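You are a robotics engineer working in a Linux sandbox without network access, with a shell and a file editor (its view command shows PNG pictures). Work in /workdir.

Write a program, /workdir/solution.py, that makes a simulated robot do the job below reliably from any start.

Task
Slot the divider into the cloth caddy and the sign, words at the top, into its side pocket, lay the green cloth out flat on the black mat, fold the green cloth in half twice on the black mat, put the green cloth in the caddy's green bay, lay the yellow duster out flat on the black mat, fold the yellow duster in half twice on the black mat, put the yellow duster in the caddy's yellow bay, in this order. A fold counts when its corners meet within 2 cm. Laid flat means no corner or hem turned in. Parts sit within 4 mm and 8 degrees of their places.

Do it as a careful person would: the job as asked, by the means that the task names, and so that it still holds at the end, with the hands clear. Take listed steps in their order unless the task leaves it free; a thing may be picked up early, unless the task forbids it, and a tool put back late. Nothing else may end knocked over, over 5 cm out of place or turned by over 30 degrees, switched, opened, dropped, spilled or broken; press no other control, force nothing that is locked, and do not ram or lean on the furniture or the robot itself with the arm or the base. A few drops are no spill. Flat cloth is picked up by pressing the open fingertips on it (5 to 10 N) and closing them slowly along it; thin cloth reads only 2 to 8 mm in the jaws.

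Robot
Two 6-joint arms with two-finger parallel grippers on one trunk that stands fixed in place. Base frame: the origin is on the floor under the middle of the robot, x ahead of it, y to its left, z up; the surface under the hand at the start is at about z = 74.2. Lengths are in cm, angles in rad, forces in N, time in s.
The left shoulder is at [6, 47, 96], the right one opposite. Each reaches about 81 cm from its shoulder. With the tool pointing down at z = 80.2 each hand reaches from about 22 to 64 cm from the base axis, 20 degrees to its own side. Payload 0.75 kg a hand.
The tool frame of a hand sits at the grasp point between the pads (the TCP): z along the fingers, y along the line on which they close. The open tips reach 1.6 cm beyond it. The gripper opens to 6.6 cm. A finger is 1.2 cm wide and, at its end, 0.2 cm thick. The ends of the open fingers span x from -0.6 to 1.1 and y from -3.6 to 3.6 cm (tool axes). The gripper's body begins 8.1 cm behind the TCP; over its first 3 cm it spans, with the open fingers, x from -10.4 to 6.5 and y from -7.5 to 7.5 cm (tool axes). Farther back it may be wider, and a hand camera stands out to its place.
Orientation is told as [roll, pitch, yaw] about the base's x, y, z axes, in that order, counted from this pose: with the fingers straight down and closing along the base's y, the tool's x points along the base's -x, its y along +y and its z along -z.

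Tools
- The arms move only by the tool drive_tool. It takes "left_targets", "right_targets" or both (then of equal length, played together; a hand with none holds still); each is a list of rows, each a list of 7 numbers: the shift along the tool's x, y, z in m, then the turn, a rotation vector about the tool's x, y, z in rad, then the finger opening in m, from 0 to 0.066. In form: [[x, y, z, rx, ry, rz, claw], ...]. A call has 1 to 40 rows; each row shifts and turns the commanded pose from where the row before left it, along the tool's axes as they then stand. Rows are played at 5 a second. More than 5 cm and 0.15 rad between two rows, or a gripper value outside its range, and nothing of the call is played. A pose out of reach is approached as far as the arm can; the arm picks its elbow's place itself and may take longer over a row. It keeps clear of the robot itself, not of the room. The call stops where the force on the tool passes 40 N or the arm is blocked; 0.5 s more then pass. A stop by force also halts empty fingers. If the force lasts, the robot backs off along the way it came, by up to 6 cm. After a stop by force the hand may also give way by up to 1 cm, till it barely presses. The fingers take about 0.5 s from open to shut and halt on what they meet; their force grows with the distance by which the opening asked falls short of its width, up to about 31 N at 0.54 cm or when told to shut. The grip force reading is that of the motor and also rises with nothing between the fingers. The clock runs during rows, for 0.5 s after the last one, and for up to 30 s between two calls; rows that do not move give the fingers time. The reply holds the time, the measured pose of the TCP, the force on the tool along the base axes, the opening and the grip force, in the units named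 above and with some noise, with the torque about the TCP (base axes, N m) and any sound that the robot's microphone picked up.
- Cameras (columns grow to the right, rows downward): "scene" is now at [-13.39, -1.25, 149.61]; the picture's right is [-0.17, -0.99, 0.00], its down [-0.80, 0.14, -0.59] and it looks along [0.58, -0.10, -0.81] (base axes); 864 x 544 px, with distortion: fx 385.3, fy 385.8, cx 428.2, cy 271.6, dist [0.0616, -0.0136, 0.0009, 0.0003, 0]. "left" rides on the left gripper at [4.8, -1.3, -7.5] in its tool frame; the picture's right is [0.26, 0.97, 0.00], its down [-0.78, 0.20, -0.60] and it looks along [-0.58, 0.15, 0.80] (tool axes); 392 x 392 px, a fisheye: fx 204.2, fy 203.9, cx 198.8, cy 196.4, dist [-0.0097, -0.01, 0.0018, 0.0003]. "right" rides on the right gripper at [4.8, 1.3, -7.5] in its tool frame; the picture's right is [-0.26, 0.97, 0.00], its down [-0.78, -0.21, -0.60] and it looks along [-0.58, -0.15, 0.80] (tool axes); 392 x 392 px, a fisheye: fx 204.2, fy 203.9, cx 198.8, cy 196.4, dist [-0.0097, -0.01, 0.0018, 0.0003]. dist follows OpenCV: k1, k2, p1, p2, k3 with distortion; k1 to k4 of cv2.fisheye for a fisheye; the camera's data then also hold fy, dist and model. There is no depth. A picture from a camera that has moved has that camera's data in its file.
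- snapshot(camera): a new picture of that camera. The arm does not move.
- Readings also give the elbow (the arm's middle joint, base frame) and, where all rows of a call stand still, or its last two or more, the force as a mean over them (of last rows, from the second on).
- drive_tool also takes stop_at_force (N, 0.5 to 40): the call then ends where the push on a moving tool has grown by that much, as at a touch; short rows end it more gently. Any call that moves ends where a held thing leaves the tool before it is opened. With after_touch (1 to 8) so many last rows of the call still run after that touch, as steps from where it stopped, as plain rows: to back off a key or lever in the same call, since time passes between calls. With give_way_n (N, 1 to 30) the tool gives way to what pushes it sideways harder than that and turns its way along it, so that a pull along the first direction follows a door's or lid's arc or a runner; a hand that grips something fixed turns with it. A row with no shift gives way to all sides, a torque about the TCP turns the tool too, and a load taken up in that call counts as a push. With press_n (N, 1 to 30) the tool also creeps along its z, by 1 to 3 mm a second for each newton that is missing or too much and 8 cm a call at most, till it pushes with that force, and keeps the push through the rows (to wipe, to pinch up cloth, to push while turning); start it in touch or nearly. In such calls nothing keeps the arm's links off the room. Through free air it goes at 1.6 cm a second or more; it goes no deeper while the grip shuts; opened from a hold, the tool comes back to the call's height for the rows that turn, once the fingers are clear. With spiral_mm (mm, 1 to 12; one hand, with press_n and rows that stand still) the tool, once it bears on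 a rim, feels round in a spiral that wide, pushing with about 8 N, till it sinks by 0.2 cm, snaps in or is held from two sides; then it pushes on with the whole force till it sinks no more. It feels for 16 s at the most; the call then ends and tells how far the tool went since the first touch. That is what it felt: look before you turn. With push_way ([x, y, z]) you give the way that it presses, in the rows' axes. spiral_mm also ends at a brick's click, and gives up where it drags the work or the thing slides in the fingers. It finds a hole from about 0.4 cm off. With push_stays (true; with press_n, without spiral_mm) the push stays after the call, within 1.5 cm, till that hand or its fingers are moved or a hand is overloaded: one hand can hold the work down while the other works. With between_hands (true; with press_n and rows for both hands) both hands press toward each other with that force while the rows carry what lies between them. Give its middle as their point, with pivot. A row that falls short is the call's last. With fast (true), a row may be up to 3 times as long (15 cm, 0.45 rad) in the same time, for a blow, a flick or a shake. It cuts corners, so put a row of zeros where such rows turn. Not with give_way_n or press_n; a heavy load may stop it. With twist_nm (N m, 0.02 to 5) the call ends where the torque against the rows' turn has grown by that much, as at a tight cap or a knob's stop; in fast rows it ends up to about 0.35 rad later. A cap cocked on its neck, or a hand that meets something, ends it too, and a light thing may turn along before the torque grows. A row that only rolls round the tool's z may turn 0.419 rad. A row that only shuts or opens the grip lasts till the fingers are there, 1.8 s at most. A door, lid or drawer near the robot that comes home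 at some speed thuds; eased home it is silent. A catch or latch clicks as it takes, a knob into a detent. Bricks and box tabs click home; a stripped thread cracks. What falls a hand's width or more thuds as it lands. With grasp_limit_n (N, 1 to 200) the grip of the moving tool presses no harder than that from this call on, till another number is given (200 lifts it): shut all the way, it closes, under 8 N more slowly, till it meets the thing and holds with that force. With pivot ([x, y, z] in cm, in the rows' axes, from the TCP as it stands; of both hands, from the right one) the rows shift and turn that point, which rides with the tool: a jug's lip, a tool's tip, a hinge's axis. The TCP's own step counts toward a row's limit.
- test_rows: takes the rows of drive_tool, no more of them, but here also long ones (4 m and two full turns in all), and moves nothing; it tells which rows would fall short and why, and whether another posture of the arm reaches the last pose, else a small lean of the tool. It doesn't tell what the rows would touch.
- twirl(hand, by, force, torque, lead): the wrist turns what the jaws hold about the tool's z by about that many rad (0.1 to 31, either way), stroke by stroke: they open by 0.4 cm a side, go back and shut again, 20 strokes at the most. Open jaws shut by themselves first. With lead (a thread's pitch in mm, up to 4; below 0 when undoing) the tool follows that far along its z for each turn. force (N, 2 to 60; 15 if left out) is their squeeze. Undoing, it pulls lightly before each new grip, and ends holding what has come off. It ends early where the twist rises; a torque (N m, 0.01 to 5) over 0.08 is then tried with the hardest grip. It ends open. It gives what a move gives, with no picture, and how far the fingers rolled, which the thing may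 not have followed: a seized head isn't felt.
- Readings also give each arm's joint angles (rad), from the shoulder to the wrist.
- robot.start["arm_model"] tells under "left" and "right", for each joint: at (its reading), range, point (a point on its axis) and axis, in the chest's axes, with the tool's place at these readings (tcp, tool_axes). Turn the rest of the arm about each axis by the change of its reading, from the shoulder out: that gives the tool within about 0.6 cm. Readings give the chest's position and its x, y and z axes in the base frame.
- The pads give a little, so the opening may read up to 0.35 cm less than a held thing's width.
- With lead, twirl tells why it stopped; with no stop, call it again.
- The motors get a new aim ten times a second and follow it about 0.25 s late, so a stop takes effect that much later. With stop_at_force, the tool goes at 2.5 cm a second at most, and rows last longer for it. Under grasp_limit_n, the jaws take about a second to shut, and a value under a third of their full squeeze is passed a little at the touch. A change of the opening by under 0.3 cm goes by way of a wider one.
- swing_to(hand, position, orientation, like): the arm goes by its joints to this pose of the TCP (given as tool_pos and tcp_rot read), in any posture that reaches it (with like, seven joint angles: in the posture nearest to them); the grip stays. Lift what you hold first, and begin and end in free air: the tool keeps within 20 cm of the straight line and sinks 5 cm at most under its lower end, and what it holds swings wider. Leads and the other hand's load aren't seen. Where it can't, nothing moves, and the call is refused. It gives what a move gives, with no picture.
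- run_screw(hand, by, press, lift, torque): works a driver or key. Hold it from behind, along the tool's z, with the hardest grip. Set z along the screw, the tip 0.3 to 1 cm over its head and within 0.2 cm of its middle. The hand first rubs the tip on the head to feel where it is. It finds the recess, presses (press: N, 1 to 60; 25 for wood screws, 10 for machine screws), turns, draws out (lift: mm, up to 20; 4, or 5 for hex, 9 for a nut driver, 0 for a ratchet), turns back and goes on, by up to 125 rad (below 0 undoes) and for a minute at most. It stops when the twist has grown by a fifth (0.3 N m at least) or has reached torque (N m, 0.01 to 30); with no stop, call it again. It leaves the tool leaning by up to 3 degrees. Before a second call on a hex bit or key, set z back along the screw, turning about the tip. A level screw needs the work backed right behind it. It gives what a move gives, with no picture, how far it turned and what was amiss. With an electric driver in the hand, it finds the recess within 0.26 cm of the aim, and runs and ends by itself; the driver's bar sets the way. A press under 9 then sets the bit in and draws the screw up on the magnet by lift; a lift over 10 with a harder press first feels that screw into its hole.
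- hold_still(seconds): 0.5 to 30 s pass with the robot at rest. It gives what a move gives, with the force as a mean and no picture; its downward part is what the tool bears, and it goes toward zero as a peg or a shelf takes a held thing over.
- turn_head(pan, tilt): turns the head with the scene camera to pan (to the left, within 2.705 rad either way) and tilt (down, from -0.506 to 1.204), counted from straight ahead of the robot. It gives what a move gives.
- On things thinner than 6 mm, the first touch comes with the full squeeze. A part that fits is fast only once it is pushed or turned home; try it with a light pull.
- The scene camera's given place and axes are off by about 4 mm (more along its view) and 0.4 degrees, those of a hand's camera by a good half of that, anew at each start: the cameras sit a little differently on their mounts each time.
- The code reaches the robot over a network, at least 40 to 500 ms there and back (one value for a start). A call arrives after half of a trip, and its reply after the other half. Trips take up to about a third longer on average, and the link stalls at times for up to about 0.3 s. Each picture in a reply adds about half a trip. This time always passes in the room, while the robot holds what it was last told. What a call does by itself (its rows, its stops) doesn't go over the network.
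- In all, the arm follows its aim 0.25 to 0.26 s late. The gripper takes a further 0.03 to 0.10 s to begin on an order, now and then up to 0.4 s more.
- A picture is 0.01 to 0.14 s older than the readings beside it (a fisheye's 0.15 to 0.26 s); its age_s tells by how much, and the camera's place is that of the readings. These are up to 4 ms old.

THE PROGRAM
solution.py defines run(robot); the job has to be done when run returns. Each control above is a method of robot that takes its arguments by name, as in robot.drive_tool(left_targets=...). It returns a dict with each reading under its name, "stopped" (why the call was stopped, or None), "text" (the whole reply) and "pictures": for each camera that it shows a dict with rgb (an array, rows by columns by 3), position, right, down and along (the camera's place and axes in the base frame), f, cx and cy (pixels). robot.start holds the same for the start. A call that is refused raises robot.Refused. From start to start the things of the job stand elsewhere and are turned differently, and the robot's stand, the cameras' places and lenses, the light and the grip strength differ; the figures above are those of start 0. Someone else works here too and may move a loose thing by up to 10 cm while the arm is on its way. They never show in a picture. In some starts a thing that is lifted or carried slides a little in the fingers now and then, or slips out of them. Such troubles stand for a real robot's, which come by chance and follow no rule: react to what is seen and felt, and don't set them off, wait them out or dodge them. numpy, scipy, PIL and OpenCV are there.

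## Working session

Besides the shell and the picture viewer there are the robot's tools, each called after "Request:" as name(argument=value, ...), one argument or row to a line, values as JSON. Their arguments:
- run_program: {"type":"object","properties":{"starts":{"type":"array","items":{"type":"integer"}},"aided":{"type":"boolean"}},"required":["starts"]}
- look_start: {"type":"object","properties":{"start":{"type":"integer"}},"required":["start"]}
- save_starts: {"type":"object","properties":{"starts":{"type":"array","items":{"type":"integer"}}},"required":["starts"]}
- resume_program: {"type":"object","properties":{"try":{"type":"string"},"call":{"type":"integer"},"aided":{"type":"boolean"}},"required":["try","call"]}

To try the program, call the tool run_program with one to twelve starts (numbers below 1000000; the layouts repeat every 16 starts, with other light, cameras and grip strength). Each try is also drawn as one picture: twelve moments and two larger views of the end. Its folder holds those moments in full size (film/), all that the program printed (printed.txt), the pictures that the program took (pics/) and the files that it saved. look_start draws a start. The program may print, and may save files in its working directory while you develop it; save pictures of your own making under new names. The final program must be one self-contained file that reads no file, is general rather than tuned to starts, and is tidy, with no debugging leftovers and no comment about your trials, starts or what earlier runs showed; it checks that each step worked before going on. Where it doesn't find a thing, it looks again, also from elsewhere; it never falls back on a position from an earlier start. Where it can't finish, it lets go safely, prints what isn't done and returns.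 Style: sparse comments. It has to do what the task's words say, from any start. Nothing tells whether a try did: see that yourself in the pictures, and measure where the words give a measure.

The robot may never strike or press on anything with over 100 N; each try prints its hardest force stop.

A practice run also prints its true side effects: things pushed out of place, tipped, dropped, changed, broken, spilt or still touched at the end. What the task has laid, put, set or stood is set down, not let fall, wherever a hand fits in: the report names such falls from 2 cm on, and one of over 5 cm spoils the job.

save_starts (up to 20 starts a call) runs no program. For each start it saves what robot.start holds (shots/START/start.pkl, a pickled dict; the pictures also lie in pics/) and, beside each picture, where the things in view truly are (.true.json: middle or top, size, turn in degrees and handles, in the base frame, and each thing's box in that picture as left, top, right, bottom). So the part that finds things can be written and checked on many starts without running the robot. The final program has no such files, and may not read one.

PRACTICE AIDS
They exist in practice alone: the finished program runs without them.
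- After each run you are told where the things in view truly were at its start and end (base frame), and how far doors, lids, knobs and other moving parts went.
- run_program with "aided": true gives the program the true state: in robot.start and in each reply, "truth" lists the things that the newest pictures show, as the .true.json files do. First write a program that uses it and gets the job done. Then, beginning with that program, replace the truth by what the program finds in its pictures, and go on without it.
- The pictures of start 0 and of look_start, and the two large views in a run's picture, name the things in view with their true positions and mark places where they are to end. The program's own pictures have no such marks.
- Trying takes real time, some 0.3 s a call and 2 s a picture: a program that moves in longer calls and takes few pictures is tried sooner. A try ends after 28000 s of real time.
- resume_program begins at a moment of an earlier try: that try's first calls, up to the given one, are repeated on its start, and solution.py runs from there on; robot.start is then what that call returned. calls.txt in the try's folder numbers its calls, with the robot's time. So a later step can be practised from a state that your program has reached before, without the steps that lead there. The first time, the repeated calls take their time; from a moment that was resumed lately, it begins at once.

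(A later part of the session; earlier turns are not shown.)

Request:
run_program(
  starts=[124,125,126,127,128,129,130,131,132,133,134,135],
  aided=true,
)

```text
start 124: the program ran to its end; ended at 1275 s after 658 calls; force stops 23, the hardest at 56 N; side effects: none; picture: runs/096_start124/film.png
truly, at the start (base frame, cm): red divider middle [54.9, -1.1, 76.7], turned -95.0 degrees; white sign middle [53.3, -18.8, 77.7], turned -119.0 degrees; green cloth middle [38.3, 17.8, 76.9], its own corners [[44.6, 23.9, 74.6], [36.1, 20.5, 74.3], [30.8, 12.3, 74.5], [44.4, 26.4, 77.9]], 19% lying open; black mat top [47.7, -6.5, 74.2], turned -90.0 degrees; caddy's green bay top [38.4, -36.0, 74.4], turned -90.0 degrees; yellow duster middle [56.7, 24.0, 75.5], its own corners [[58.2, 31.0, 74.1], [60.7, 19.9, 74.1], [59.5, 19.0, 77.2], [52.8, 35.1, 74.2]], 31% lying open; caddy's yellow bay top [57.6, -36.0, 74.4], turned -90.0 degrees; cloth caddy middle [48.0, -37.0, 76.0], turned -90.0 degrees
truly, at the end (base frame, cm): red divider middle [48.1, -36.1, 76.9], turned -90.0 degrees; white sign middle [48.1, -46.3, 77.9], turned -180.0 degrees; green cloth middle [44.6, -3.4, 76.4], its own corners [[43.4, 2.7, 76.1], [50.4, -2.9, 78.7], [35.9, -1.3, 74.5], [48.3, -4.6, 74.6]], 24% lying open; caddy's green bay top [38.4, -36.0, 74.4], turned -90.0 degrees; yellow duster middle [56.5, 23.9, 75.5], its own corners [[58.8, 30.9, 74.1], [60.3, 19.3, 74.1], [58.9, 18.6, 76.9], [52.9, 35.2, 74.2]], 31% lying open; caddy's yellow bay top [57.6, -36.0, 74.4], turned -90.0 degrees; cloth caddy middle [48.0, -37.0, 76.0], turned -90.0 degrees
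CRASH

start 125: the program ran to its end; ended at 928 s after 464 calls; force stops 0; side effects: wipes yellow is still touched; picture: runs/096_start125/film.png
truly, at the start (base frame, cm): red divider middle [47.3, 8.9, 76.7], turned -74.0 degrees; white sign middle [39.6, -7.7, 77.7], turned -89.0 degrees; green cloth middle [35.7, 35.8, 76.9], its own corners [[39.2, 44.4, 74.5], [32.0, 37.4, 74.3], [30.4, 28.5, 74.3], [37.3, 45.8, 78.0]], 19% lying open; black mat top [47.7, 3.5, 74.2], turned -90.0 degrees; caddy's green bay top [38.4, -26.0, 74.4], turned -90.0 degrees; yellow duster middle [62.2, 33.1, 75.6], its own corners [[64.2, 41.1, 74.1], [66.0, 28.6, 74.1], [61.8, 31.9, 77.7], [58.2, 44.5, 74.1]], 33% lying open; caddy's yellow bay top [57.6, -26.0, 74.4], turned -90.0 degrees; cloth caddy middle [48.0, -27.0, 76.0], turned -90.0 degrees
truly, at the end (base frame, cm): red divider middle [48.1, -25.9, 76.9], turned -90.0 degrees; white sign middle [48.1, -36.2, 77.9], turned 180.0 degrees; green cloth middle [34.3, 44.2, 76.5], its own corners [[35.7, 53.0, 74.3], [29.9, 45.0, 74.3], [31.3, 33.4, 74.8], [33.6, 54.4, 77.1]], 22% lying open; black mat top [47.7, 3.5, 74.2], turned -90.0 degrees; caddy's green bay top [38.4, -26.0, 74.4], turned -90.0 degrees; yellow duster middle [40.4, 36.4, 93.3], its own corners [[38.0, 37.2, 89.4], [35.0, 37.4, 96.6], [42.9, 34.4, 82.6], [44.9, 35.6, 79.3]], 14% lying open; caddy's yellow bay top [57.6, -26.0, 74.4], turned -90.0 degrees; cloth caddy middle [48.0, -27.0, 76.0], turned -90.0 degrees
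CRASH

start 126: the program ran to its end; ended at 1261 s after 636 calls; force stops 0; side effects: none; picture: runs/096_start126/film.png
truly, at the start (base frame, cm): red divider middle [54.3, -2.1, 76.7], turned -76.0 degrees; white sign middle [47.5, -6.7, 77.7], turned -92.0 degrees; green cloth middle [37.2, 26.5, 76.9], its own corners [[41.3, 34.3, 74.6], [34.1, 28.4, 74.3], [31.5, 18.8, 74.3], [39.6, 36.3, 78.5]], 18% lying open; black mat top [47.7, -6.5, 74.2], turned -90.0 degrees; caddy's green bay top [38.4, -36.0, 74.4], turned -90.0 degrees; yellow duster middle [56.7, 24.0, 75.5], its own corners [[58.2, 31.0, 74.1], [60.7, 20.0, 74.1], [59.5, 19.0, 77.2], [52.7, 35.1, 74.2]], 31% lying open; caddy's yellow bay top [57.6, -36.0, 74.4], turned -90.0 degrees
truly, at the end (base frame, cm): red divider middle [48.1, -35.9, 76.9], turned -90.0 degrees; white sign middle [48.1, -46.2, 77.9], turned -180.0 degrees; green cloth middle [36.8, -3.9, 74.9], its own corners [[30.6, -17.8, 75.0], [30.9, -17.4, 74.5], [31.0, 10.1, 74.5], [29.8, 9.6, 75.1]], 51% lying open; black mat top [47.7, -6.5, 74.2], turned -90.0 degrees; caddy's green bay top [38.4, -36.0, 74.4], turned -90.0 degrees; yellow duster middle [56.7, 24.0, 75.5], its own corners [[58.2, 31.0, 74.1], [60.7, 20.0, 74.1], [59.5, 19.0, 77.2], [52.7, 35.1, 74.2]], 31% lying open; caddy's yellow bay top [57.6, -36.0, 74.4], turned -90.0 degrees; cloth caddy middle [48.0, -37.0, 76.0], turned -90.0 degrees
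CRASH

start 127: the program ran to its end; ended at 1252 s after 632 calls; force stops 0; side effects: none; picture: runs/096_start127/film.png
truly, at the start (base frame, cm): red divider middle [48.2, 9.0, 76.7], turned -80.0 degrees; white sign middle [39.5, -6.8, 77.7], turned -110.0 degrees; green cloth middle [35.1, 38.9, 77.0], its own corners [[40.8, 45.8, 74.4], [32.3, 41.6, 74.3], [28.6, 33.0, 74.3], [39.4, 47.9, 77.1]], 18% lying open; black mat top [47.7, 3.5, 74.2], turned -90.0 degrees; caddy's green bay top [38.4, -26.0, 74.4], turned -90.0 degrees; yellow duster middle [61.2, 33.9, 75.7], its own corners [[62.8, 41.0, 74.1], [65.8, 29.6, 74.1], [62.3, 34.1, 78.4], [55.6, 44.5, 74.1]], 29% lying open; caddy's yellow bay top [57.6, -26.0, 74.4], turned -90.0 degrees; cloth caddy middle [48.0, -27.0, 76.0], turned -90.0 degrees
truly, at the end (base frame, cm): red divider middle [48.1, -25.9, 76.9], turned -90.0 degrees; white sign middle [48.0, -36.2, 77.9], turned -180.0 degrees; green cloth middle [34.4, 42.2, 76.9], its own corners [[40.7, 47.8, 74.3], [31.7, 45.2, 74.3], [27.4, 35.7, 74.4], [39.7, 50.4, 76.9]], 19% lying open; black mat top [47.7, 3.5, 74.2], turned -90.0 degrees; caddy's green bay top [38.4, -26.0, 74.4], turned -90.0 degrees; yellow duster middle [46.9, 4.5, 74.4], its own corners [[59.6, -9.4, 75.7], [58.7, 15.5, 74.6], [34.7, 19.4, 74.3], [34.7, -6.5, 76.2]], 92% lying open; caddy's yellow bay top [57.6, -26.0, 74.4], turned -90.0 degrees; cloth caddy middle [48.0, -27.0, 76.0], turned -90.0 degrees
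CRASH

start 128: the program ran to its end; ended at 1291 s after 661 calls; force stops 0; side effects: none; picture: runs/096_start128/film.png
truly, at the start (base frame, cm): red divider middle [49.1, -4.3, 76.7], turned -99.0 degrees; white sign middle [39.9, -11.1, 77.7], turned -113.0 degrees; green cloth middle [36.3, 24.5, 76.8], its own corners [[39.5, 33.0, 74.5], [32.6, 26.1, 74.3], [31.8, 15.7, 74.4], [36.8, 34.6, 78.0]], 19% lying open; black mat top [47.7, -6.5, 74.2], turned -90.0 degrees; caddy's green bay top [38.4, -36.0, 74.4], turned -90.0 degrees; yellow duster middle [56.7, 24.0, 75.5], its own corners [[58.2, 31.0, 74.1], [60.7, 20.0, 74.1], [59.5, 19.0, 77.2], [52.7, 35.1, 74.2]], 31% lying open; caddy's yellow bay top [57.6, -36.0, 74.4], turned -90.0 degrees; cloth caddy middle [48.0, -37.0, 76.0], turned -90.0 degrees
truly, at the end (base frame, cm): red divider middle [48.0, -36.1, 76.9], turned -90.0 degrees; white sign middle [48.1, -46.3, 77.9], turned 180.0 degrees; green cloth middle [38.0, -6.5, 75.4], its own corners [[31.6, 0.4, 76.6], [30.7, -0.8, 75.4], [29.1, -2.6, 74.6], [31.1, -0.7, 74.5]], 29% lying open; black mat top [47.7, -6.5, 74.2], turned -90.0 degrees; caddy's green bay top [38.4, -36.0, 74.4], turned -90.0 degrees; yellow duster middle [57.0, 23.3, 75.4], its own corners [[58.2, 31.0, 74.1], [60.9, 19.9, 74.1], [60.7, 19.3, 76.2], [52.0, 34.3, 74.2]], 32% lying open; caddy's yellow bay top [57.6, -36.0, 74.4], turned -90.0 degrees; cloth caddy middle [48.0, -37.0, 76.0], turned -90.0 degrees
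CRASH

start 129: the program ran to its end; ended at 1275 s after 631 calls; force stops 0; side effects: none; picture: runs/096_start129/film.png
truly, at the start (base frame, cm): red divider middle [52.1, -8.3, 76.7], turned -116.0 degrees; white sign middle [42.7, -10.6, 77.7], turned -76.0 degrees; green cloth middle [37.1, 18.4, 77.0], its own corners [[42.8, 25.4, 74.6], [33.9, 20.5, 74.3], [29.9, 11.3, 74.8], [40.1, 28.1, 79.7]], 20% lying open; black mat top [47.7, -6.5, 74.2], turned -90.0 degrees; caddy's green bay top [38.4, -36.0, 74.4], turned -90.0 degrees; yellow duster middle [56.7, 24.0, 75.5], its own corners [[58.2, 31.0, 74.1], [60.7, 19.9, 74.1], [59.5, 19.0, 77.2], [52.8, 35.1, 74.2]], 31% lying open; caddy's yellow bay top [57.6, -36.0, 74.4], turned -90.0 degrees; cloth caddy middle [48.0, -37.0, 76.0], turned -90.0 degrees
truly, at the end (base frame, cm): red divider middle [48.1, -36.0, 76.9], turned -90.0 degrees; white sign middle [48.1, -46.4, 77.9], turned 180.0 degrees; green cloth middle [37.2, 38.2, 76.0], its own corners [[46.3, 41.7, 74.7], [36.3, 40.6, 74.3], [28.0, 26.8, 75.0], [41.7, 46.9, 74.4]], 30% lying open; black mat top [47.7, -6.5, 74.2], turned -90.0 degrees; caddy's green bay top [38.4, -36.0, 74.4], turned -90.0 degrees; yellow duster middle [42.8, -5.9, 74.5], its own corners [[30.0, 8.1, 74.9], [30.3, -18.4, 76.0], [53.0, -19.3, 74.3], [52.4, 6.7, 74.3]], 88% lying open; cloth caddy middle [48.0, -37.0, 76.0], turned -90.0 degrees
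CRASH

start 130: the program ran to its end; ended at 1257 s after 543 calls; force stops 0; side effects: none; picture: runs/096_start130/film.png
truly, at the start (base frame, cm): red divider middle [54.6, -0.7, 76.7], turned -90.0 degrees; white sign middle [50.0, 8.1, 77.7], turned -125.0 degrees; green cloth middle [38.3, 35.3, 77.0], its own corners [[44.4, 42.5, 74.8], [35.5, 38.2, 74.3], [31.3, 28.3, 74.3], [43.6, 43.6, 78.7]], 19% lying open; black mat top [47.7, 3.5, 74.2], turned -90.0 degrees; caddy's green bay top [38.4, -26.0, 74.4], turned -90.0 degrees; yellow duster middle [56.7, 34.0, 75.5], its own corners [[58.2, 41.0, 74.1], [60.7, 30.0, 74.1], [59.5, 29.0, 77.2], [52.7, 45.1, 74.2]], 31% lying open; caddy's yellow bay top [57.6, -26.0, 74.4], turned -90.0 degrees; cloth caddy middle [48.0, -27.0, 76.0], turned -90.0 degrees
truly, at the end (base frame, cm): red divider middle [48.1, -26.1, 76.9], turned -90.0 degrees; white sign middle [48.1, -36.2, 77.9], turned 180.0 degrees; green cloth middle [37.5, -26.6, 75.6], its own corners [[30.4, -20.6, 76.0], [30.3, -20.3, 75.1], [32.8, -18.2, 74.7], [32.4, -19.5, 76.1]], 28% lying open; black mat top [47.7, 3.5, 74.2], turned -90.0 degrees; caddy's green bay top [38.4, -26.0, 74.4], turned -90.0 degrees; yellow duster middle [42.5, 0.8, 74.5], its own corners [[30.9, 14.8, 74.3], [54.3, 13.0, 74.3], [56.0, -13.0, 74.6], [30.1, -10.5, 76.1]], 95% lying open; cloth caddy middle [48.0, -27.0, 76.0], turned -90.0 degrees
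CRASH

start 131: the program ran to its end; ended at 1268 s after 579 calls; force stops 0; side effects: none; picture: runs/096_start131/film.png
truly, at the start (base frame, cm): red divider middle [53.5, 7.5, 76.7], turned -82.0 degrees; white sign middle [49.8, -9.1, 77.7], turned -130.0 degrees; green cloth middle [37.8, 29.4, 76.9], its own corners [[43.7, 36.2, 74.7], [35.7, 32.0, 74.3], [30.5, 24.0, 74.4], [43.9, 36.7, 76.0]], 19% lying open; black mat top [47.7, 3.5, 74.2], turned -90.0 degrees; caddy's green bay top [38.4, -26.0, 74.4], turned -90.0 degrees; yellow duster middle [56.7, 34.0, 75.5], its own corners [[58.2, 41.0, 74.1], [60.7, 30.0, 74.1], [59.5, 29.0, 77.2], [52.7, 45.1, 74.2]], 31% lying open; caddy's yellow bay top [57.6, -26.0, 74.4], turned -90.0 degrees; cloth caddy middle [48.0, -27.0, 76.0], turned -90.0 degrees
truly, at the end (base frame, cm): red divider middle [48.1, -25.9, 76.9], turned -90.0 degrees; white sign middle [48.1, -36.3, 77.9], turned -180.0 degrees; green cloth middle [37.0, 43.3, 76.4], its own corners [[44.6, 48.2, 74.4], [36.1, 46.8, 74.3], [25.7, 40.5, 74.9], [45.1, 48.3, 74.8]], 23% lying open; black mat top [47.7, 3.5, 74.2], turned -90.0 degrees; caddy's green bay top [38.4, -26.0, 74.4], turned -90.0 degrees; yellow duster middle [42.5, 2.1, 74.5], its own corners [[30.0, 14.9, 76.1], [30.1, -9.3, 75.0], [55.6, -11.8, 74.5], [52.1, 11.1, 74.5]], 92% lying open; cloth caddy middle [48.0, -27.0, 76.0], turned -90.0 degrees
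CRASH

start 132: the program ran to its end; ended at 1252 s after 594 calls; force stops 0; side effects: none; picture: runs/096_start132/film.png
truly, at the start (base frame, cm): red divider middle [50.3, -5.5, 76.7], turned -102.0 degrees; white sign middle [47.7, -19.6, 77.7], turned -121.0 degrees; green cloth middle [38.2, 26.6, 76.8], its own corners [[44.0, 34.7, 75.1], [35.5, 30.0, 74.3], [30.8, 21.4, 74.3], [45.0, 33.8, 75.9]], 20% lying open; black mat top [47.7, -6.5, 74.2], turned -90.0 degrees; caddy's green bay top [38.4, -36.0, 74.4], turned -90.0 degrees; yellow duster middle [56.7, 24.0, 75.5], its own corners [[58.2, 31.0, 74.1], [60.7, 19.9, 74.1], [59.5, 19.0, 77.2], [52.8, 35.1, 74.2]], 31% lying open; caddy's yellow bay top [57.6, -36.0, 74.4], turned -90.0 degrees
truly, at the end (base frame, cm): red divider middle [48.1, -35.9, 76.9], turned -90.0 degrees; white sign middle [48.0, -46.3, 77.9], turned 180.0 degrees; green cloth middle [43.2, -4.8, 74.5], its own corners [[56.8, 9.0, 74.5], [29.8, 9.4, 75.3], [29.5, -18.1, 74.9], [56.9, -18.9, 74.5]], 100% lying open; black mat top [47.7, -6.5, 74.2], turned -90.0 degrees; caddy's green bay top [38.4, -36.0, 74.4], turned -90.0 degrees; yellow duster middle [56.7, 24.0, 75.5], its own corners [[58.2, 31.0, 74.1], [60.7, 19.9, 74.1], [59.4, 18.8, 77.3], [52.8, 35.1, 74.2]], 31% lying open; caddy's yellow bay top [57.6, -36.0, 74.4], turned -90.0 degrees; cloth caddy middle [48.0, -37.0, 76.0], turned -90.0 degrees
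CRASH

start 133: the program ran to its end; ended at 1259 s after 747 calls; force stops 0; side effects: none; picture: runs/096_start133/film.png
truly, at the start (base frame, cm): red divider middle [43.9, -0.2, 76.7], turned -58.0 degrees; white sign middle [56.0, -16.7, 77.7], turned -87.0 degrees; green cloth middle [33.7, 26.4, 76.7], its own corners [[39.6, 34.0, 74.8], [31.0, 29.6, 74.3], [26.1, 21.7, 74.3], [40.2, 34.3, 76.1]], 20% lying open; black mat top [47.7, -6.5, 74.2], turned -90.0 degrees; caddy's green bay top [38.4, -36.0, 74.4], turned -90.0 degrees; yellow duster middle [59.9, 22.6, 75.5], its own corners [[60.9, 30.7, 74.1], [64.0, 18.6, 74.1], [60.6, 22.3, 78.0], [54.4, 32.9, 74.2]], 29% lying open; caddy's yellow bay top [57.6, -36.0, 74.4], turned -90.0 degrees
truly, at the end (base frame, cm): red divider middle [48.0, -36.1, 76.9], turned -90.0 degrees; white sign middle [48.0, -46.3, 77.9], turned 180.0 degrees; green cloth middle [50.3, -19.4, 75.8], its own corners [[42.4, -21.7, 76.7], [38.6, -24.5, 75.8], [48.3, -14.1, 75.7], [51.6, -10.7, 74.5]], 28% lying open; black mat top [47.7, -6.5, 74.2], turned -90.0 degrees; caddy's green bay top [38.4, -36.0, 74.4], turned -90.0 degrees; yellow duster middle [40.0, -7.1, 74.9], its own corners [[50.5, -22.3, 77.5], [26.4, -16.2, 74.1], [29.6, 9.0, 74.4], [53.8, 3.6, 75.7]], 92% lying open; caddy's yellow bay top [57.6, -36.0, 74.4], turned -90.0 degrees; cloth caddy middle [48.0, -37.0, 76.0], turned -90.0 degrees
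CRASH

start 134: the program ran to its end; ended at 1285 s after 646 calls; force stops 0; side effects: wipes yellow is still touched; picture: runs/096_start134/film.png
truly, at the start (base frame, cm): red divider middle [54.7, -0.6, 76.7], turned -116.0 degrees; white sign middle [42.1, -18.2, 77.7], turned -108.0 degrees; green cloth middle [37.4, 25.9, 76.9], its own corners [[43.6, 32.6, 74.4], [35.0, 28.3, 74.3], [30.1, 21.3, 74.7], [41.3, 35.4, 78.7]], 20% lying open; black mat top [47.7, -6.5, 74.2], turned -90.0 degrees; caddy's green bay top [38.4, -36.0, 74.4], turned -90.0 degrees; yellow duster middle [56.7, 24.0, 75.5], its own corners [[58.2, 31.0, 74.1], [60.7, 19.9, 74.1], [59.5, 19.0, 77.2], [52.8, 35.1, 74.2]], 31% lying open; caddy's yellow bay top [57.6, -36.0, 74.4], turned -90.0 degrees; cloth caddy middle [48.0, -37.0, 76.0], turned -90.0 degrees
truly, at the end (base frame, cm): red divider middle [48.1, -35.9, 76.9], turned -90.0 degrees; white sign middle [48.0, -46.4, 77.9], turned 180.0 degrees; green cloth middle [37.6, -36.1, 75.6], its own corners [[29.9, -31.4, 76.6], [32.4, -29.3, 77.0], [31.3, -28.9, 74.7], [29.8, -30.5, 76.3]], 28% lying open; black mat top [47.7, -6.5, 74.2], turned -90.0 degrees; caddy's green bay top [38.4, -36.0, 74.4], turned -90.0 degrees; yellow duster middle [47.0, -2.3, 74.6], its own corners [[34.1, 12.2, 74.3], [34.9, -13.5, 75.1], [56.8, -16.8, 75.8], [57.3, 6.4, 74.7]], 87% lying open; caddy's yellow bay top [57.6, -36.0, 74.4], turned -90.0 degrees; cloth caddy middle [48.0, -37.0, 76.0], turned -90.0 degrees
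CRASH

start 135: the program ran to its end; ended at 1274 s after 558 calls; force stops 0; side effects: none; picture: runs/096_start135/film.png
truly, at the start (base frame, cm): red divider middle [51.0, -12.0, 76.7], turned -112.0 degrees; white sign middle [42.6, -7.8, 77.7], turned -126.0 degrees; green cloth middle [38.3, 17.8, 77.0], its own corners [[44.5, 24.8, 74.5], [35.6, 20.0, 74.3], [31.2, 13.0, 74.5], [42.3, 27.3, 79.6]], 20% lying open; black mat top [47.7, -6.5, 74.2], turned -90.0 degrees; caddy's green bay top [38.4, -36.0, 74.4], turned -90.0 degrees; yellow duster middle [56.7, 24.0, 75.5], its own corners [[58.2, 31.0, 74.1], [60.7, 20.0, 74.1], [59.5, 19.0, 77.2], [52.7, 35.1, 74.2]], 31% lying open; caddy's yellow bay top [57.6, -36.0, 74.4], turned -90.0 degrees
truly, at the end (base frame, cm): red divider middle [48.1, -36.0, 76.9], turned -90.0 degrees; white sign middle [48.1, -46.4, 77.9], turned -180.0 degrees; green cloth middle [38.9, 36.0, 75.7], its own corners [[48.2, 29.7, 75.1], [42.6, 37.6, 74.3], [22.9, 31.9, 74.9], [43.6, 48.4, 74.7]], 41% lying open; black mat top [47.7, -6.5, 74.2], turned -90.0 degrees; caddy's green bay top [38.4, -36.0, 74.4], turned -90.0 degrees; yellow duster middle [46.4, -3.9, 74.4], its own corners [[33.1, 10.5, 74.3], [32.9, -16.7, 74.4], [58.0, -18.2, 74.3], [59.1, 7.6, 75.1]], 96% lying open; caddy's yellow bay top [57.6, -36.0, 74.4], turned -90.0 degrees; cloth caddy middle [48.0, -37.0, 76.0], turned -90.0 degrees
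CRASH
```

```bash
cd /workdir; ls runs | tail -20; for s in 125 127 129 131 133 135; do echo "=== $s"; grep '^M' runs/096_start$s/log.txt | cut -c1-200 | head -60; done
```

```text
089_start122
089_start123
090_start116
091_start123
092_start123
093_start123
094_start123
095_start123
096_start124
096_start125
096_start126
096_start127
096_start128
096_start129
096_start130
096_start131
096_start132
096_start133
096_start134
096_start135
=== 125
M plates 26 34.9 [array([47.74,  8.99, 76.7 ]), array([40.05, -7.69, 77.7 ])]
M plates 50 72.5 [array([ 48.39, -25.9 ,  76.93]), array([40.05, -7.69, 77.7 ])]
M PRINT t72 Done: fit the divider
M plates 51 72.5 [array([ 48.39, -25.9 ,  76.93]), array([40.05, -7.69, 77.7 ])]
M plates 74 113.0 [array([ 48.39, -25.9 ,  76.93]), array([ 48.39, -36.21,  77.77])]
M PRINT t113 Done: fit the sign
M PRINT t237 yellow duster: it slipped
M y flat0 154 t292 open 0.95 sides [26.8 26.3 25.9 26.4] z [1.2 1.6 0.1 0.1] box [27.49 27.74] 0.952 at [-4.2 -1.8]
M   short [1.79 0.55 0.91 0.54]
M y flat1 164 t312 open 0.96 sides [26.7 26.7 26.4 26.4] z [1.2 0.6 0.1 0.1] box [27.71 27.76] 0.95 at [-4.3 -1.9]
M   short [1.21 0.54 0.92 0.77]
M y f1 179 t346 WORST 1.8 [0.6 0.5 0.5] [-0.9  1.4  0.7] box [14.23 28.05] 0.977 at [-17.2  -4. ]
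M y f2 200 t391 XY 2.6 3d 2.6 [1.6 2.  0.2] [1.1 1.6 0.2] [1.3 1.  1. ] box [14.54 15.4 ] 0.905 at [-16.3  -0.8]
M y f2h 202 t394 XY 2.6 3d 2.6 [1.6 2.  0.2] [1.1 1.6 0.2] [1.3 1.  1. ] box [14.59 14.74] 0.935 at [-16.3  -0.8]
M PRINT t394 yellow duster: fold 2 is 0.4 cm too wide; it is made again
M PRINT t675 yellow duster: it is not where it was seen
M PRINT t679 yellow duster: it slipped
M SNAG left 346
M PRINT t688 yellow duster: it has caught on a finger; it is laid out again
M PRINT t742 yellow duster: it holds fast to the finger
M PRINT t796 yellow duster: it slipped
M SNAG left 419
M PRINT t846 yellow duster: it has caught on a finger; it is laid out again
M PRINT t855 yellow duster: it is out of reach
M SNAG left 428
M PRINT t862 yellow duster: it has caught on a finger; it is laid out again
M PRINT t871 yellow duster: it is out of reach
M SNAG left 437
M PRINT t879 yellow duster: it has caught on a finger; it is laid out again
M PRINT t888 yellow duster: it is out of reach
M SNAG left 446
M PRINT t895 yellow duster: it has caught on a finger; it is laid out again
M PRINT t904 yellow duster: it is out of reach
M SNAG left 455
M PRINT t911 yellow duster: it has caught on a finger; it is laid out again
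M PRINT t920 yellow duster: it is out of reach
M SNAG left 464
M PRINT t928 yellow duster: it has caught on a finger; it is laid out again
=== 127
M plates 26 34.2 [array([47.77,  9.21, 76.7 ]), array([38.98, -6.62, 77.7 ])]
M plates 51 77.3 [array([ 47.29, -25.82,  77.04]), array([38.98, -6.62, 77.7 ])]
M PRINT t77 Done: fit the divider
M plates 52 77.3 [array([ 47.29, -25.82,  77.04]), array([38.98, -6.62, 77.7 ])]
M plates 84 123.0 [array([ 47.29, -25.82,  77.04]), array([ 47.25, -36.13,  77.81])]
M PRINT t123 Done: fit the sign
M PRINT t146 yellow duster: it slipped
M y flat0 142 t244 open 0.98 sides [26.9 26.2 26.7 27.3] z [0.5 0.3 0.4 0.1] box [27.61 27.92] 0.98 at [-4.6 -1.9]
M   short [0.99 0.4  1.04 0.7 ]
M y f1 165 t285 WORST 1.3 [0.3 0.5 0.6] [ 0.6 -1.   0.6] box [14.16 28.16] 0.982 at [-17.7  -4.5]
M y f2 187 t333 XY 9.8 3d 9.8 [0.7 1.  0. ] [-1.8 -2.6  0. ] [-4.3 -7.4  0.6] box [16.41 18.66] 0.776 at [-17.   -3.4]
M PRINT t333 yellow duster: it does not lie folded on the mat; it is laid out again
M y flat0 249 t460 open 0.94 sides [26.6 25.3 25.6 25.2] z [0.1 0.1 0.7 1.6] box [27.21 27.63] 0.971 at [-0.9 -1.7]
M   short [2.02 0.8  1.28 0.19]
M y flat1 259 t479 open 0.94 sides [27.1 25.3 25.6 25.5] z [0.1 0.1 0.7 1.3] box [27.09 27.66] 0.975 at [-1.  -1.8]
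M   short [1.46 0.76 1.32 0.13]
M y f1 276 t515 WORST 2.5 [-0.3  0.   0.3] [ 2.  -0.1  1.5] box [14.45 27.76] 0.962 at [-17.3  -4.3]
M y f2 297 t563 XY 3.5 3d 4.0 [ 0.5 -1.2  0.2] [-0.4 -1.7  0.9] [-0.3 -3.5  2. ] box [14.99 15.13] 0.923 at [-15.7  -0.4]
M y f2h 299 t566 XY 3.5 3d 4.0 [ 0.5 -1.2  0.2] [-0.4 -1.7  0.9] [-0.3 -3.5  2. ] box [14.54 14.91] 0.934 at [-15.7  -0.4]
M PRINT t566 yellow duster: fold 2 is 0.5 cm too wide; it is made again
M y flat0 347 t674 open 0.96 sides [26.8 26.8 26.3 26.1] z [0.7 1.5 0.8 0.1] box [27.8  27.85] 0.964 at [-4.3 -0.7]
M   short [0.38 0.13 1.14 1.33]
M y flat1 357 t691 open 0.96 sides [27.  26.8 26.3 26.7] z [0.7 1.4 0.8 0.1] box [27.76 27.86] 0.966 at [-4.5 -0.7]
M   short [0.37 0.13 1.17 0.94]
M y f1 377 t731 WORST 1.9 [ 0.2 -0.4  0.3] [ 1.3 -0.9  1. ] box [14.27 28.61] 0.942 at [-17.7  -4.5]
M PRINT t731 yellow duster: fold 1 is 0.1 cm too wide; it is made again
=== 129
M plates 26 34.8 [array([52.5 , -8.04, 76.7 ]), array([ 43.14, -10.4 ,  77.7 ])]
M plates 52 73.3 [array([ 48.39, -35.78,  77.04]), array([ 43.14, -10.4 ,  77.7 ])]
M PRINT t73 Done: fit the divider
M plates 53 73.3 [array([ 48.39, -35.78,  77.04]), array([ 43.14, -10.39,  77.7 ])]
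M plates 78 113.0 [array([ 48.39, -35.78,  77.04]), array([ 48.38, -46.11,  77.97])]
M PRINT t113 Done: fit the sign
M PRINT t315 yellow duster: it slipped
M PRINT t424 yellow duster: it is not where it was seen
M PRINT t653 yellow duster: it slipped
=== 131
M plates 26 37.4 [array([53.22,  8.09, 76.7 ]), array([49.35, -8.53, 77.7 ])]
M plates 52 84.4 [array([ 47.31, -25.43,  77.07]), array([49.34, -8.52, 77.7 ])]
M PRINT t84 Done: fit the divider
M plates 53 84.4 [array([ 47.31, -25.43,  77.07]), array([49.34, -8.52, 77.7 ])]
M plates 76 120.8 [array([ 47.31, -25.42,  77.05]), array([ 47.26, -35.74,  77.91])]
M PRINT t120 Done: fit the sign
M y flat0 142 t282 open 0.98 sides [27.1 26.  26.3 25.8] z [0.5 0.1 0.5 1.6] box [27.76 28.06] 0.976 at [-4.5 -2.3]
M   short [1.87 0.14 0.94 0.32]
M y flat1 151 t301 open 0.98 sides [27.1 26.9 27.  25.9] z [0.5 0.1 0.5 1.6] box [27.93 27.94] 0.981 at [-4.9 -2.6]
M   short [0.95 0.16 0.85 0.37]
M y f1 165 t335 WORST 1.4 [0.8 0.8 0.9] [0.3 0.8 0. ] box [14.08 28.31] 0.979 at [-17.5  -3.2]
M PRINT t361 yellow duster: it slipped
M y f2 185 t376 XY 25.7 3d 25.7 [ -0.3 -25.    0.3] [ -0.1 -24.1   0.3] [1.  0.7 0.9] box [14.4  25.75] 0.926 at [-16.8  -3.5]
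M PRINT t376 yellow duster: it does not lie folded on the mat; it is laid out again
M y flat0 232 t485 open 0.98 sides [26.8 26.3 25.9 26. ] z [0.8 1.  0.1 0.2] box [27.52 27.9 ] 0.98 at [-4.9 -0.9]
M   short [0.51 0.89 1.03 1.53]
M y flat1 241 t503 open 0.98 sides [26.8 26.3 25.9 26.7] z [0.8 1.  0.1 0.1] box [27.52 27.93] 0.981 at [-5.1 -0.9]
M   short [0.53 0.9  1.04 0.82]
M y f1 262 t546 WORST 1.7 [ 0.3 -0.2  0.2] [ 0.8 -0.8  1.3] box [14.16 27.89] 0.967 at [-17.5  -4.1]
M y f2 289 t600 XY 2.4 3d 2.7 [-1.5 -1.9  0. ] [-0.2 -0.6  0.3] [-0.6  0.1  1.6] box [14.84 15.26] 0.935 at [-15.8  -1.8]
M y f2h 291 t604 XY 2.4 3d 2.7 [-1.5 -1.9  0. ] [-0.2 -0.6  0.3] [-0.6  0.1  1.6] box [14.64 15.13] 0.939 at [-15.8  -1.8]
M PRINT t604 yellow duster: fold 2 is 0.8 cm too wide; it is made again
M PRINT t790 yellow duster: it is not where it was seen
M PRINT t859 yellow duster: it slipped
M PRINT t996 yellow duster: it slipped
M PRINT t1030 yellow duster: it slipped
=== 133
M plates 26 33.3 [array([44.47, -0.13, 76.7 ]), array([ 56.68, -16.64,  77.7 ])]
M plates 51 71.5 [array([ 48.69, -36.05,  76.97]), array([ 56.69, -16.63,  77.7 ])]
M PRINT t71 Done: fit the divider
M plates 52 71.5 [array([ 48.69, -36.05,  76.97]), array([ 56.69, -16.64,  77.7 ])]
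M plates 76 106.6 [array([ 48.7 , -36.05,  76.97]), array([ 48.74, -46.36,  78.02])]
M PRINT t106 Done: fit the sign
M PRINT t249 yellow duster: it slipped
M PRINT t418 yellow duster: it slipped
M PRINT t454 yellow duster: it slipped
M PRINT t842 yellow duster: it is not where it was seen
M PRINT t851 yellow duster: it is not where it was seen
M PRINT t860 yellow duster: it is not where it was seen
M PRINT t869 yellow duster: it is not where it was seen
M PRINT t878 yellow duster: it is not where it was seen
M PRINT t887 yellow duster: it is not where it was seen
M PRINT t895 yellow duster: it is not where it was seen
M PRINT t905 yellow duster: it is not where it was seen
M PRINT t914 yellow duster: it is not where it was seen
M PRINT t923 yellow duster: it is not where it was seen
M PRINT t932 yellow duster: it is not where it was seen
M PRINT t941 yellow duster: it is not where it was seen
M PRINT t950 yellow duster: it is not where it was seen
M PRINT t959 yellow duster: it is not where it was seen
M PRINT t968 yellow duster: it is not where it was seen
M PRINT t978 yellow duster: it is not where it was seen
M PRINT t987 yellow duster: it is not where it was seen
M PRINT t996 yellow duster: it is not where it was seen
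M PRINT t1006 yellow duster: it is not where it was seen
M PRINT t1015 yellow duster: it is not where it was seen
M PRINT t1024 yellow duster: it is not where it was seen
M PRINT t1033 yellow duster: it is not where it was seen
M PRINT t1043 yellow duster: it is not where it was seen
M PRINT t1052 yellow duster: it is not where it was seen
M PRINT t1061 yellow duster: it is not where it was seen
M PRINT t1070 yellow duster: it is not where it was seen
M PRINT t1079 yellow duster: it is not where it was seen
M PRINT t1088 yellow duster: it is not where it was seen
M PRINT t1097 yellow duster: it is not where it was seen
M PRINT t1106 yellow duster: it is not where it was seen
M PRINT t1115 yellow duster: it is not where it was seen
M PRINT t1124 yellow duster: it is not where it was seen
M PRINT t1133 yellow duster: it is not where it was seen
M PRINT t1143 yellow duster: it is not where it was seen
M PRINT t1152 yellow duster: it is not where it was seen
M PRINT t1161 yellow duster: it is not where it was seen
M PRINT t1170 yellow duster: it is not where it was seen
M PRINT t1179 yellow duster: it is not where it was seen
M PRINT t1189 yellow duster: it is not where it was seen
M PRINT t1198 yellow duster: it is not where it was seen
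M PRINT t1207 yellow duster: it is not where it was seen
M PRINT t1216 yellow duster: it is not where it was seen
M PRINT t1225 yellow duster: it is not where it was seen
M PRINT t1235 yellow duster: it is not where it was seen
M PRINT t1243 yellow duster: it is not where it was seen
M PRINT t1253 yellow duster: it is not where it was seen
=== 135
M plates 26 40.9 [array([ 50.19, -12.08,  76.7 ]), array([41.82, -7.84, 77.7 ])]
M plates 50 87.0 [array([ 47.15, -36.09,  77.  ]), array([41.82, -7.84, 77.7 ])]
M PRINT t87 Done: fit the divider
M plates 51 87.0 [array([ 47.15, -36.09,  77.  ]), array([41.82, -7.84, 77.7 ])]
M plates 74 132.8 [array([ 47.15, -36.09,  77.03]), array([ 47.16, -46.42,  78.03])]
M PRINT t132 Done: fit the sign
M y flat0 139 t289 open 0.97 sides [27.2 25.9 24.7 27.2] z [1.2 1.5 1.  0.7] box [27.79 28.  ] 0.968 at [-4.7  2. ]
M   short [0.77 0.12 1.18 1.55]
M y flat1 148 t309 open 0.98 sides [27.1 25.8 25.  27.6] z [1.2 1.5 0.7 0.7] box [27.82 28.08] 0.967 at [-4.8  2.1]
M   short [0.62 0.26 1.42 1.19]
M y f1 173 t358 WORST 1.4 [0.  0.2 1.4] [-0.1  0.   1.4] box [14.21 27.8 ] 0.982 at [-17.    3.2]
M y f2 197 t412 XY 5.4 3d 5.4 [3.7 3.9 0. ] [1.2 1.7 1.1] [3.7 2.5 1.6] box [15.62 16.41] 0.875 at [-16.3   6.8]
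M y f2h 199 t416 XY 5.4 3d 5.4 [3.7 3.9 0. ] [1.2 1.7 1.1] [3.7 2.5 1.6] box [15.58 15.94] 0.893 at [-16.3   6.8]
M PRINT t416 yellow duster: fold 2 is 2.6 cm too wide; it is made again
M PRINT t517 yellow duster: it slipped
M y flat0 264 t574 open 0.97 sides [26.3 26.1 25.6 26.8] z [0.9 0.3 0.4 0.1] box [27.79 28.07] 0.963 at [-4.6  2. ]
M   short [0.81 1.21 0.5  1.25]
M y f1 284 t621 WORST 2.0 [0.3 1.2 0.2] [-1.1 -1.5  0.7] box [14.42 28.14] 0.969 at [-16.6   3. ]
M y f2 305 t671 XY 2.5 3d 2.6 [2.2 1.1 0.4] [ 2.5 -0.1  0.6] [1.2 1.3 1.4] box [14.04 15.8 ] 0.957 at [-15.6   7.6]
M y f2h 307 t675 XY 2.5 3d 2.6 [2.2 1.1 0.4] [ 2.5 -0.1  0.6] [1.2 1.3 1.4] box [14.28 15.18] 0.956 at [-15.6   7.6]
M PRINT t675 yellow duster: fold 2 is 0.5 cm too wide; it is made again
M y flat0 525 t1197 open 0.95 sides [26.7 26.9 25.3 26. ] z [0.1 0.1 0.1 1.1] box [27.96 27.99] 0.932 at [-5.   1.1]
M   short [ 2.73  0.47  1.43 -0.16]
```

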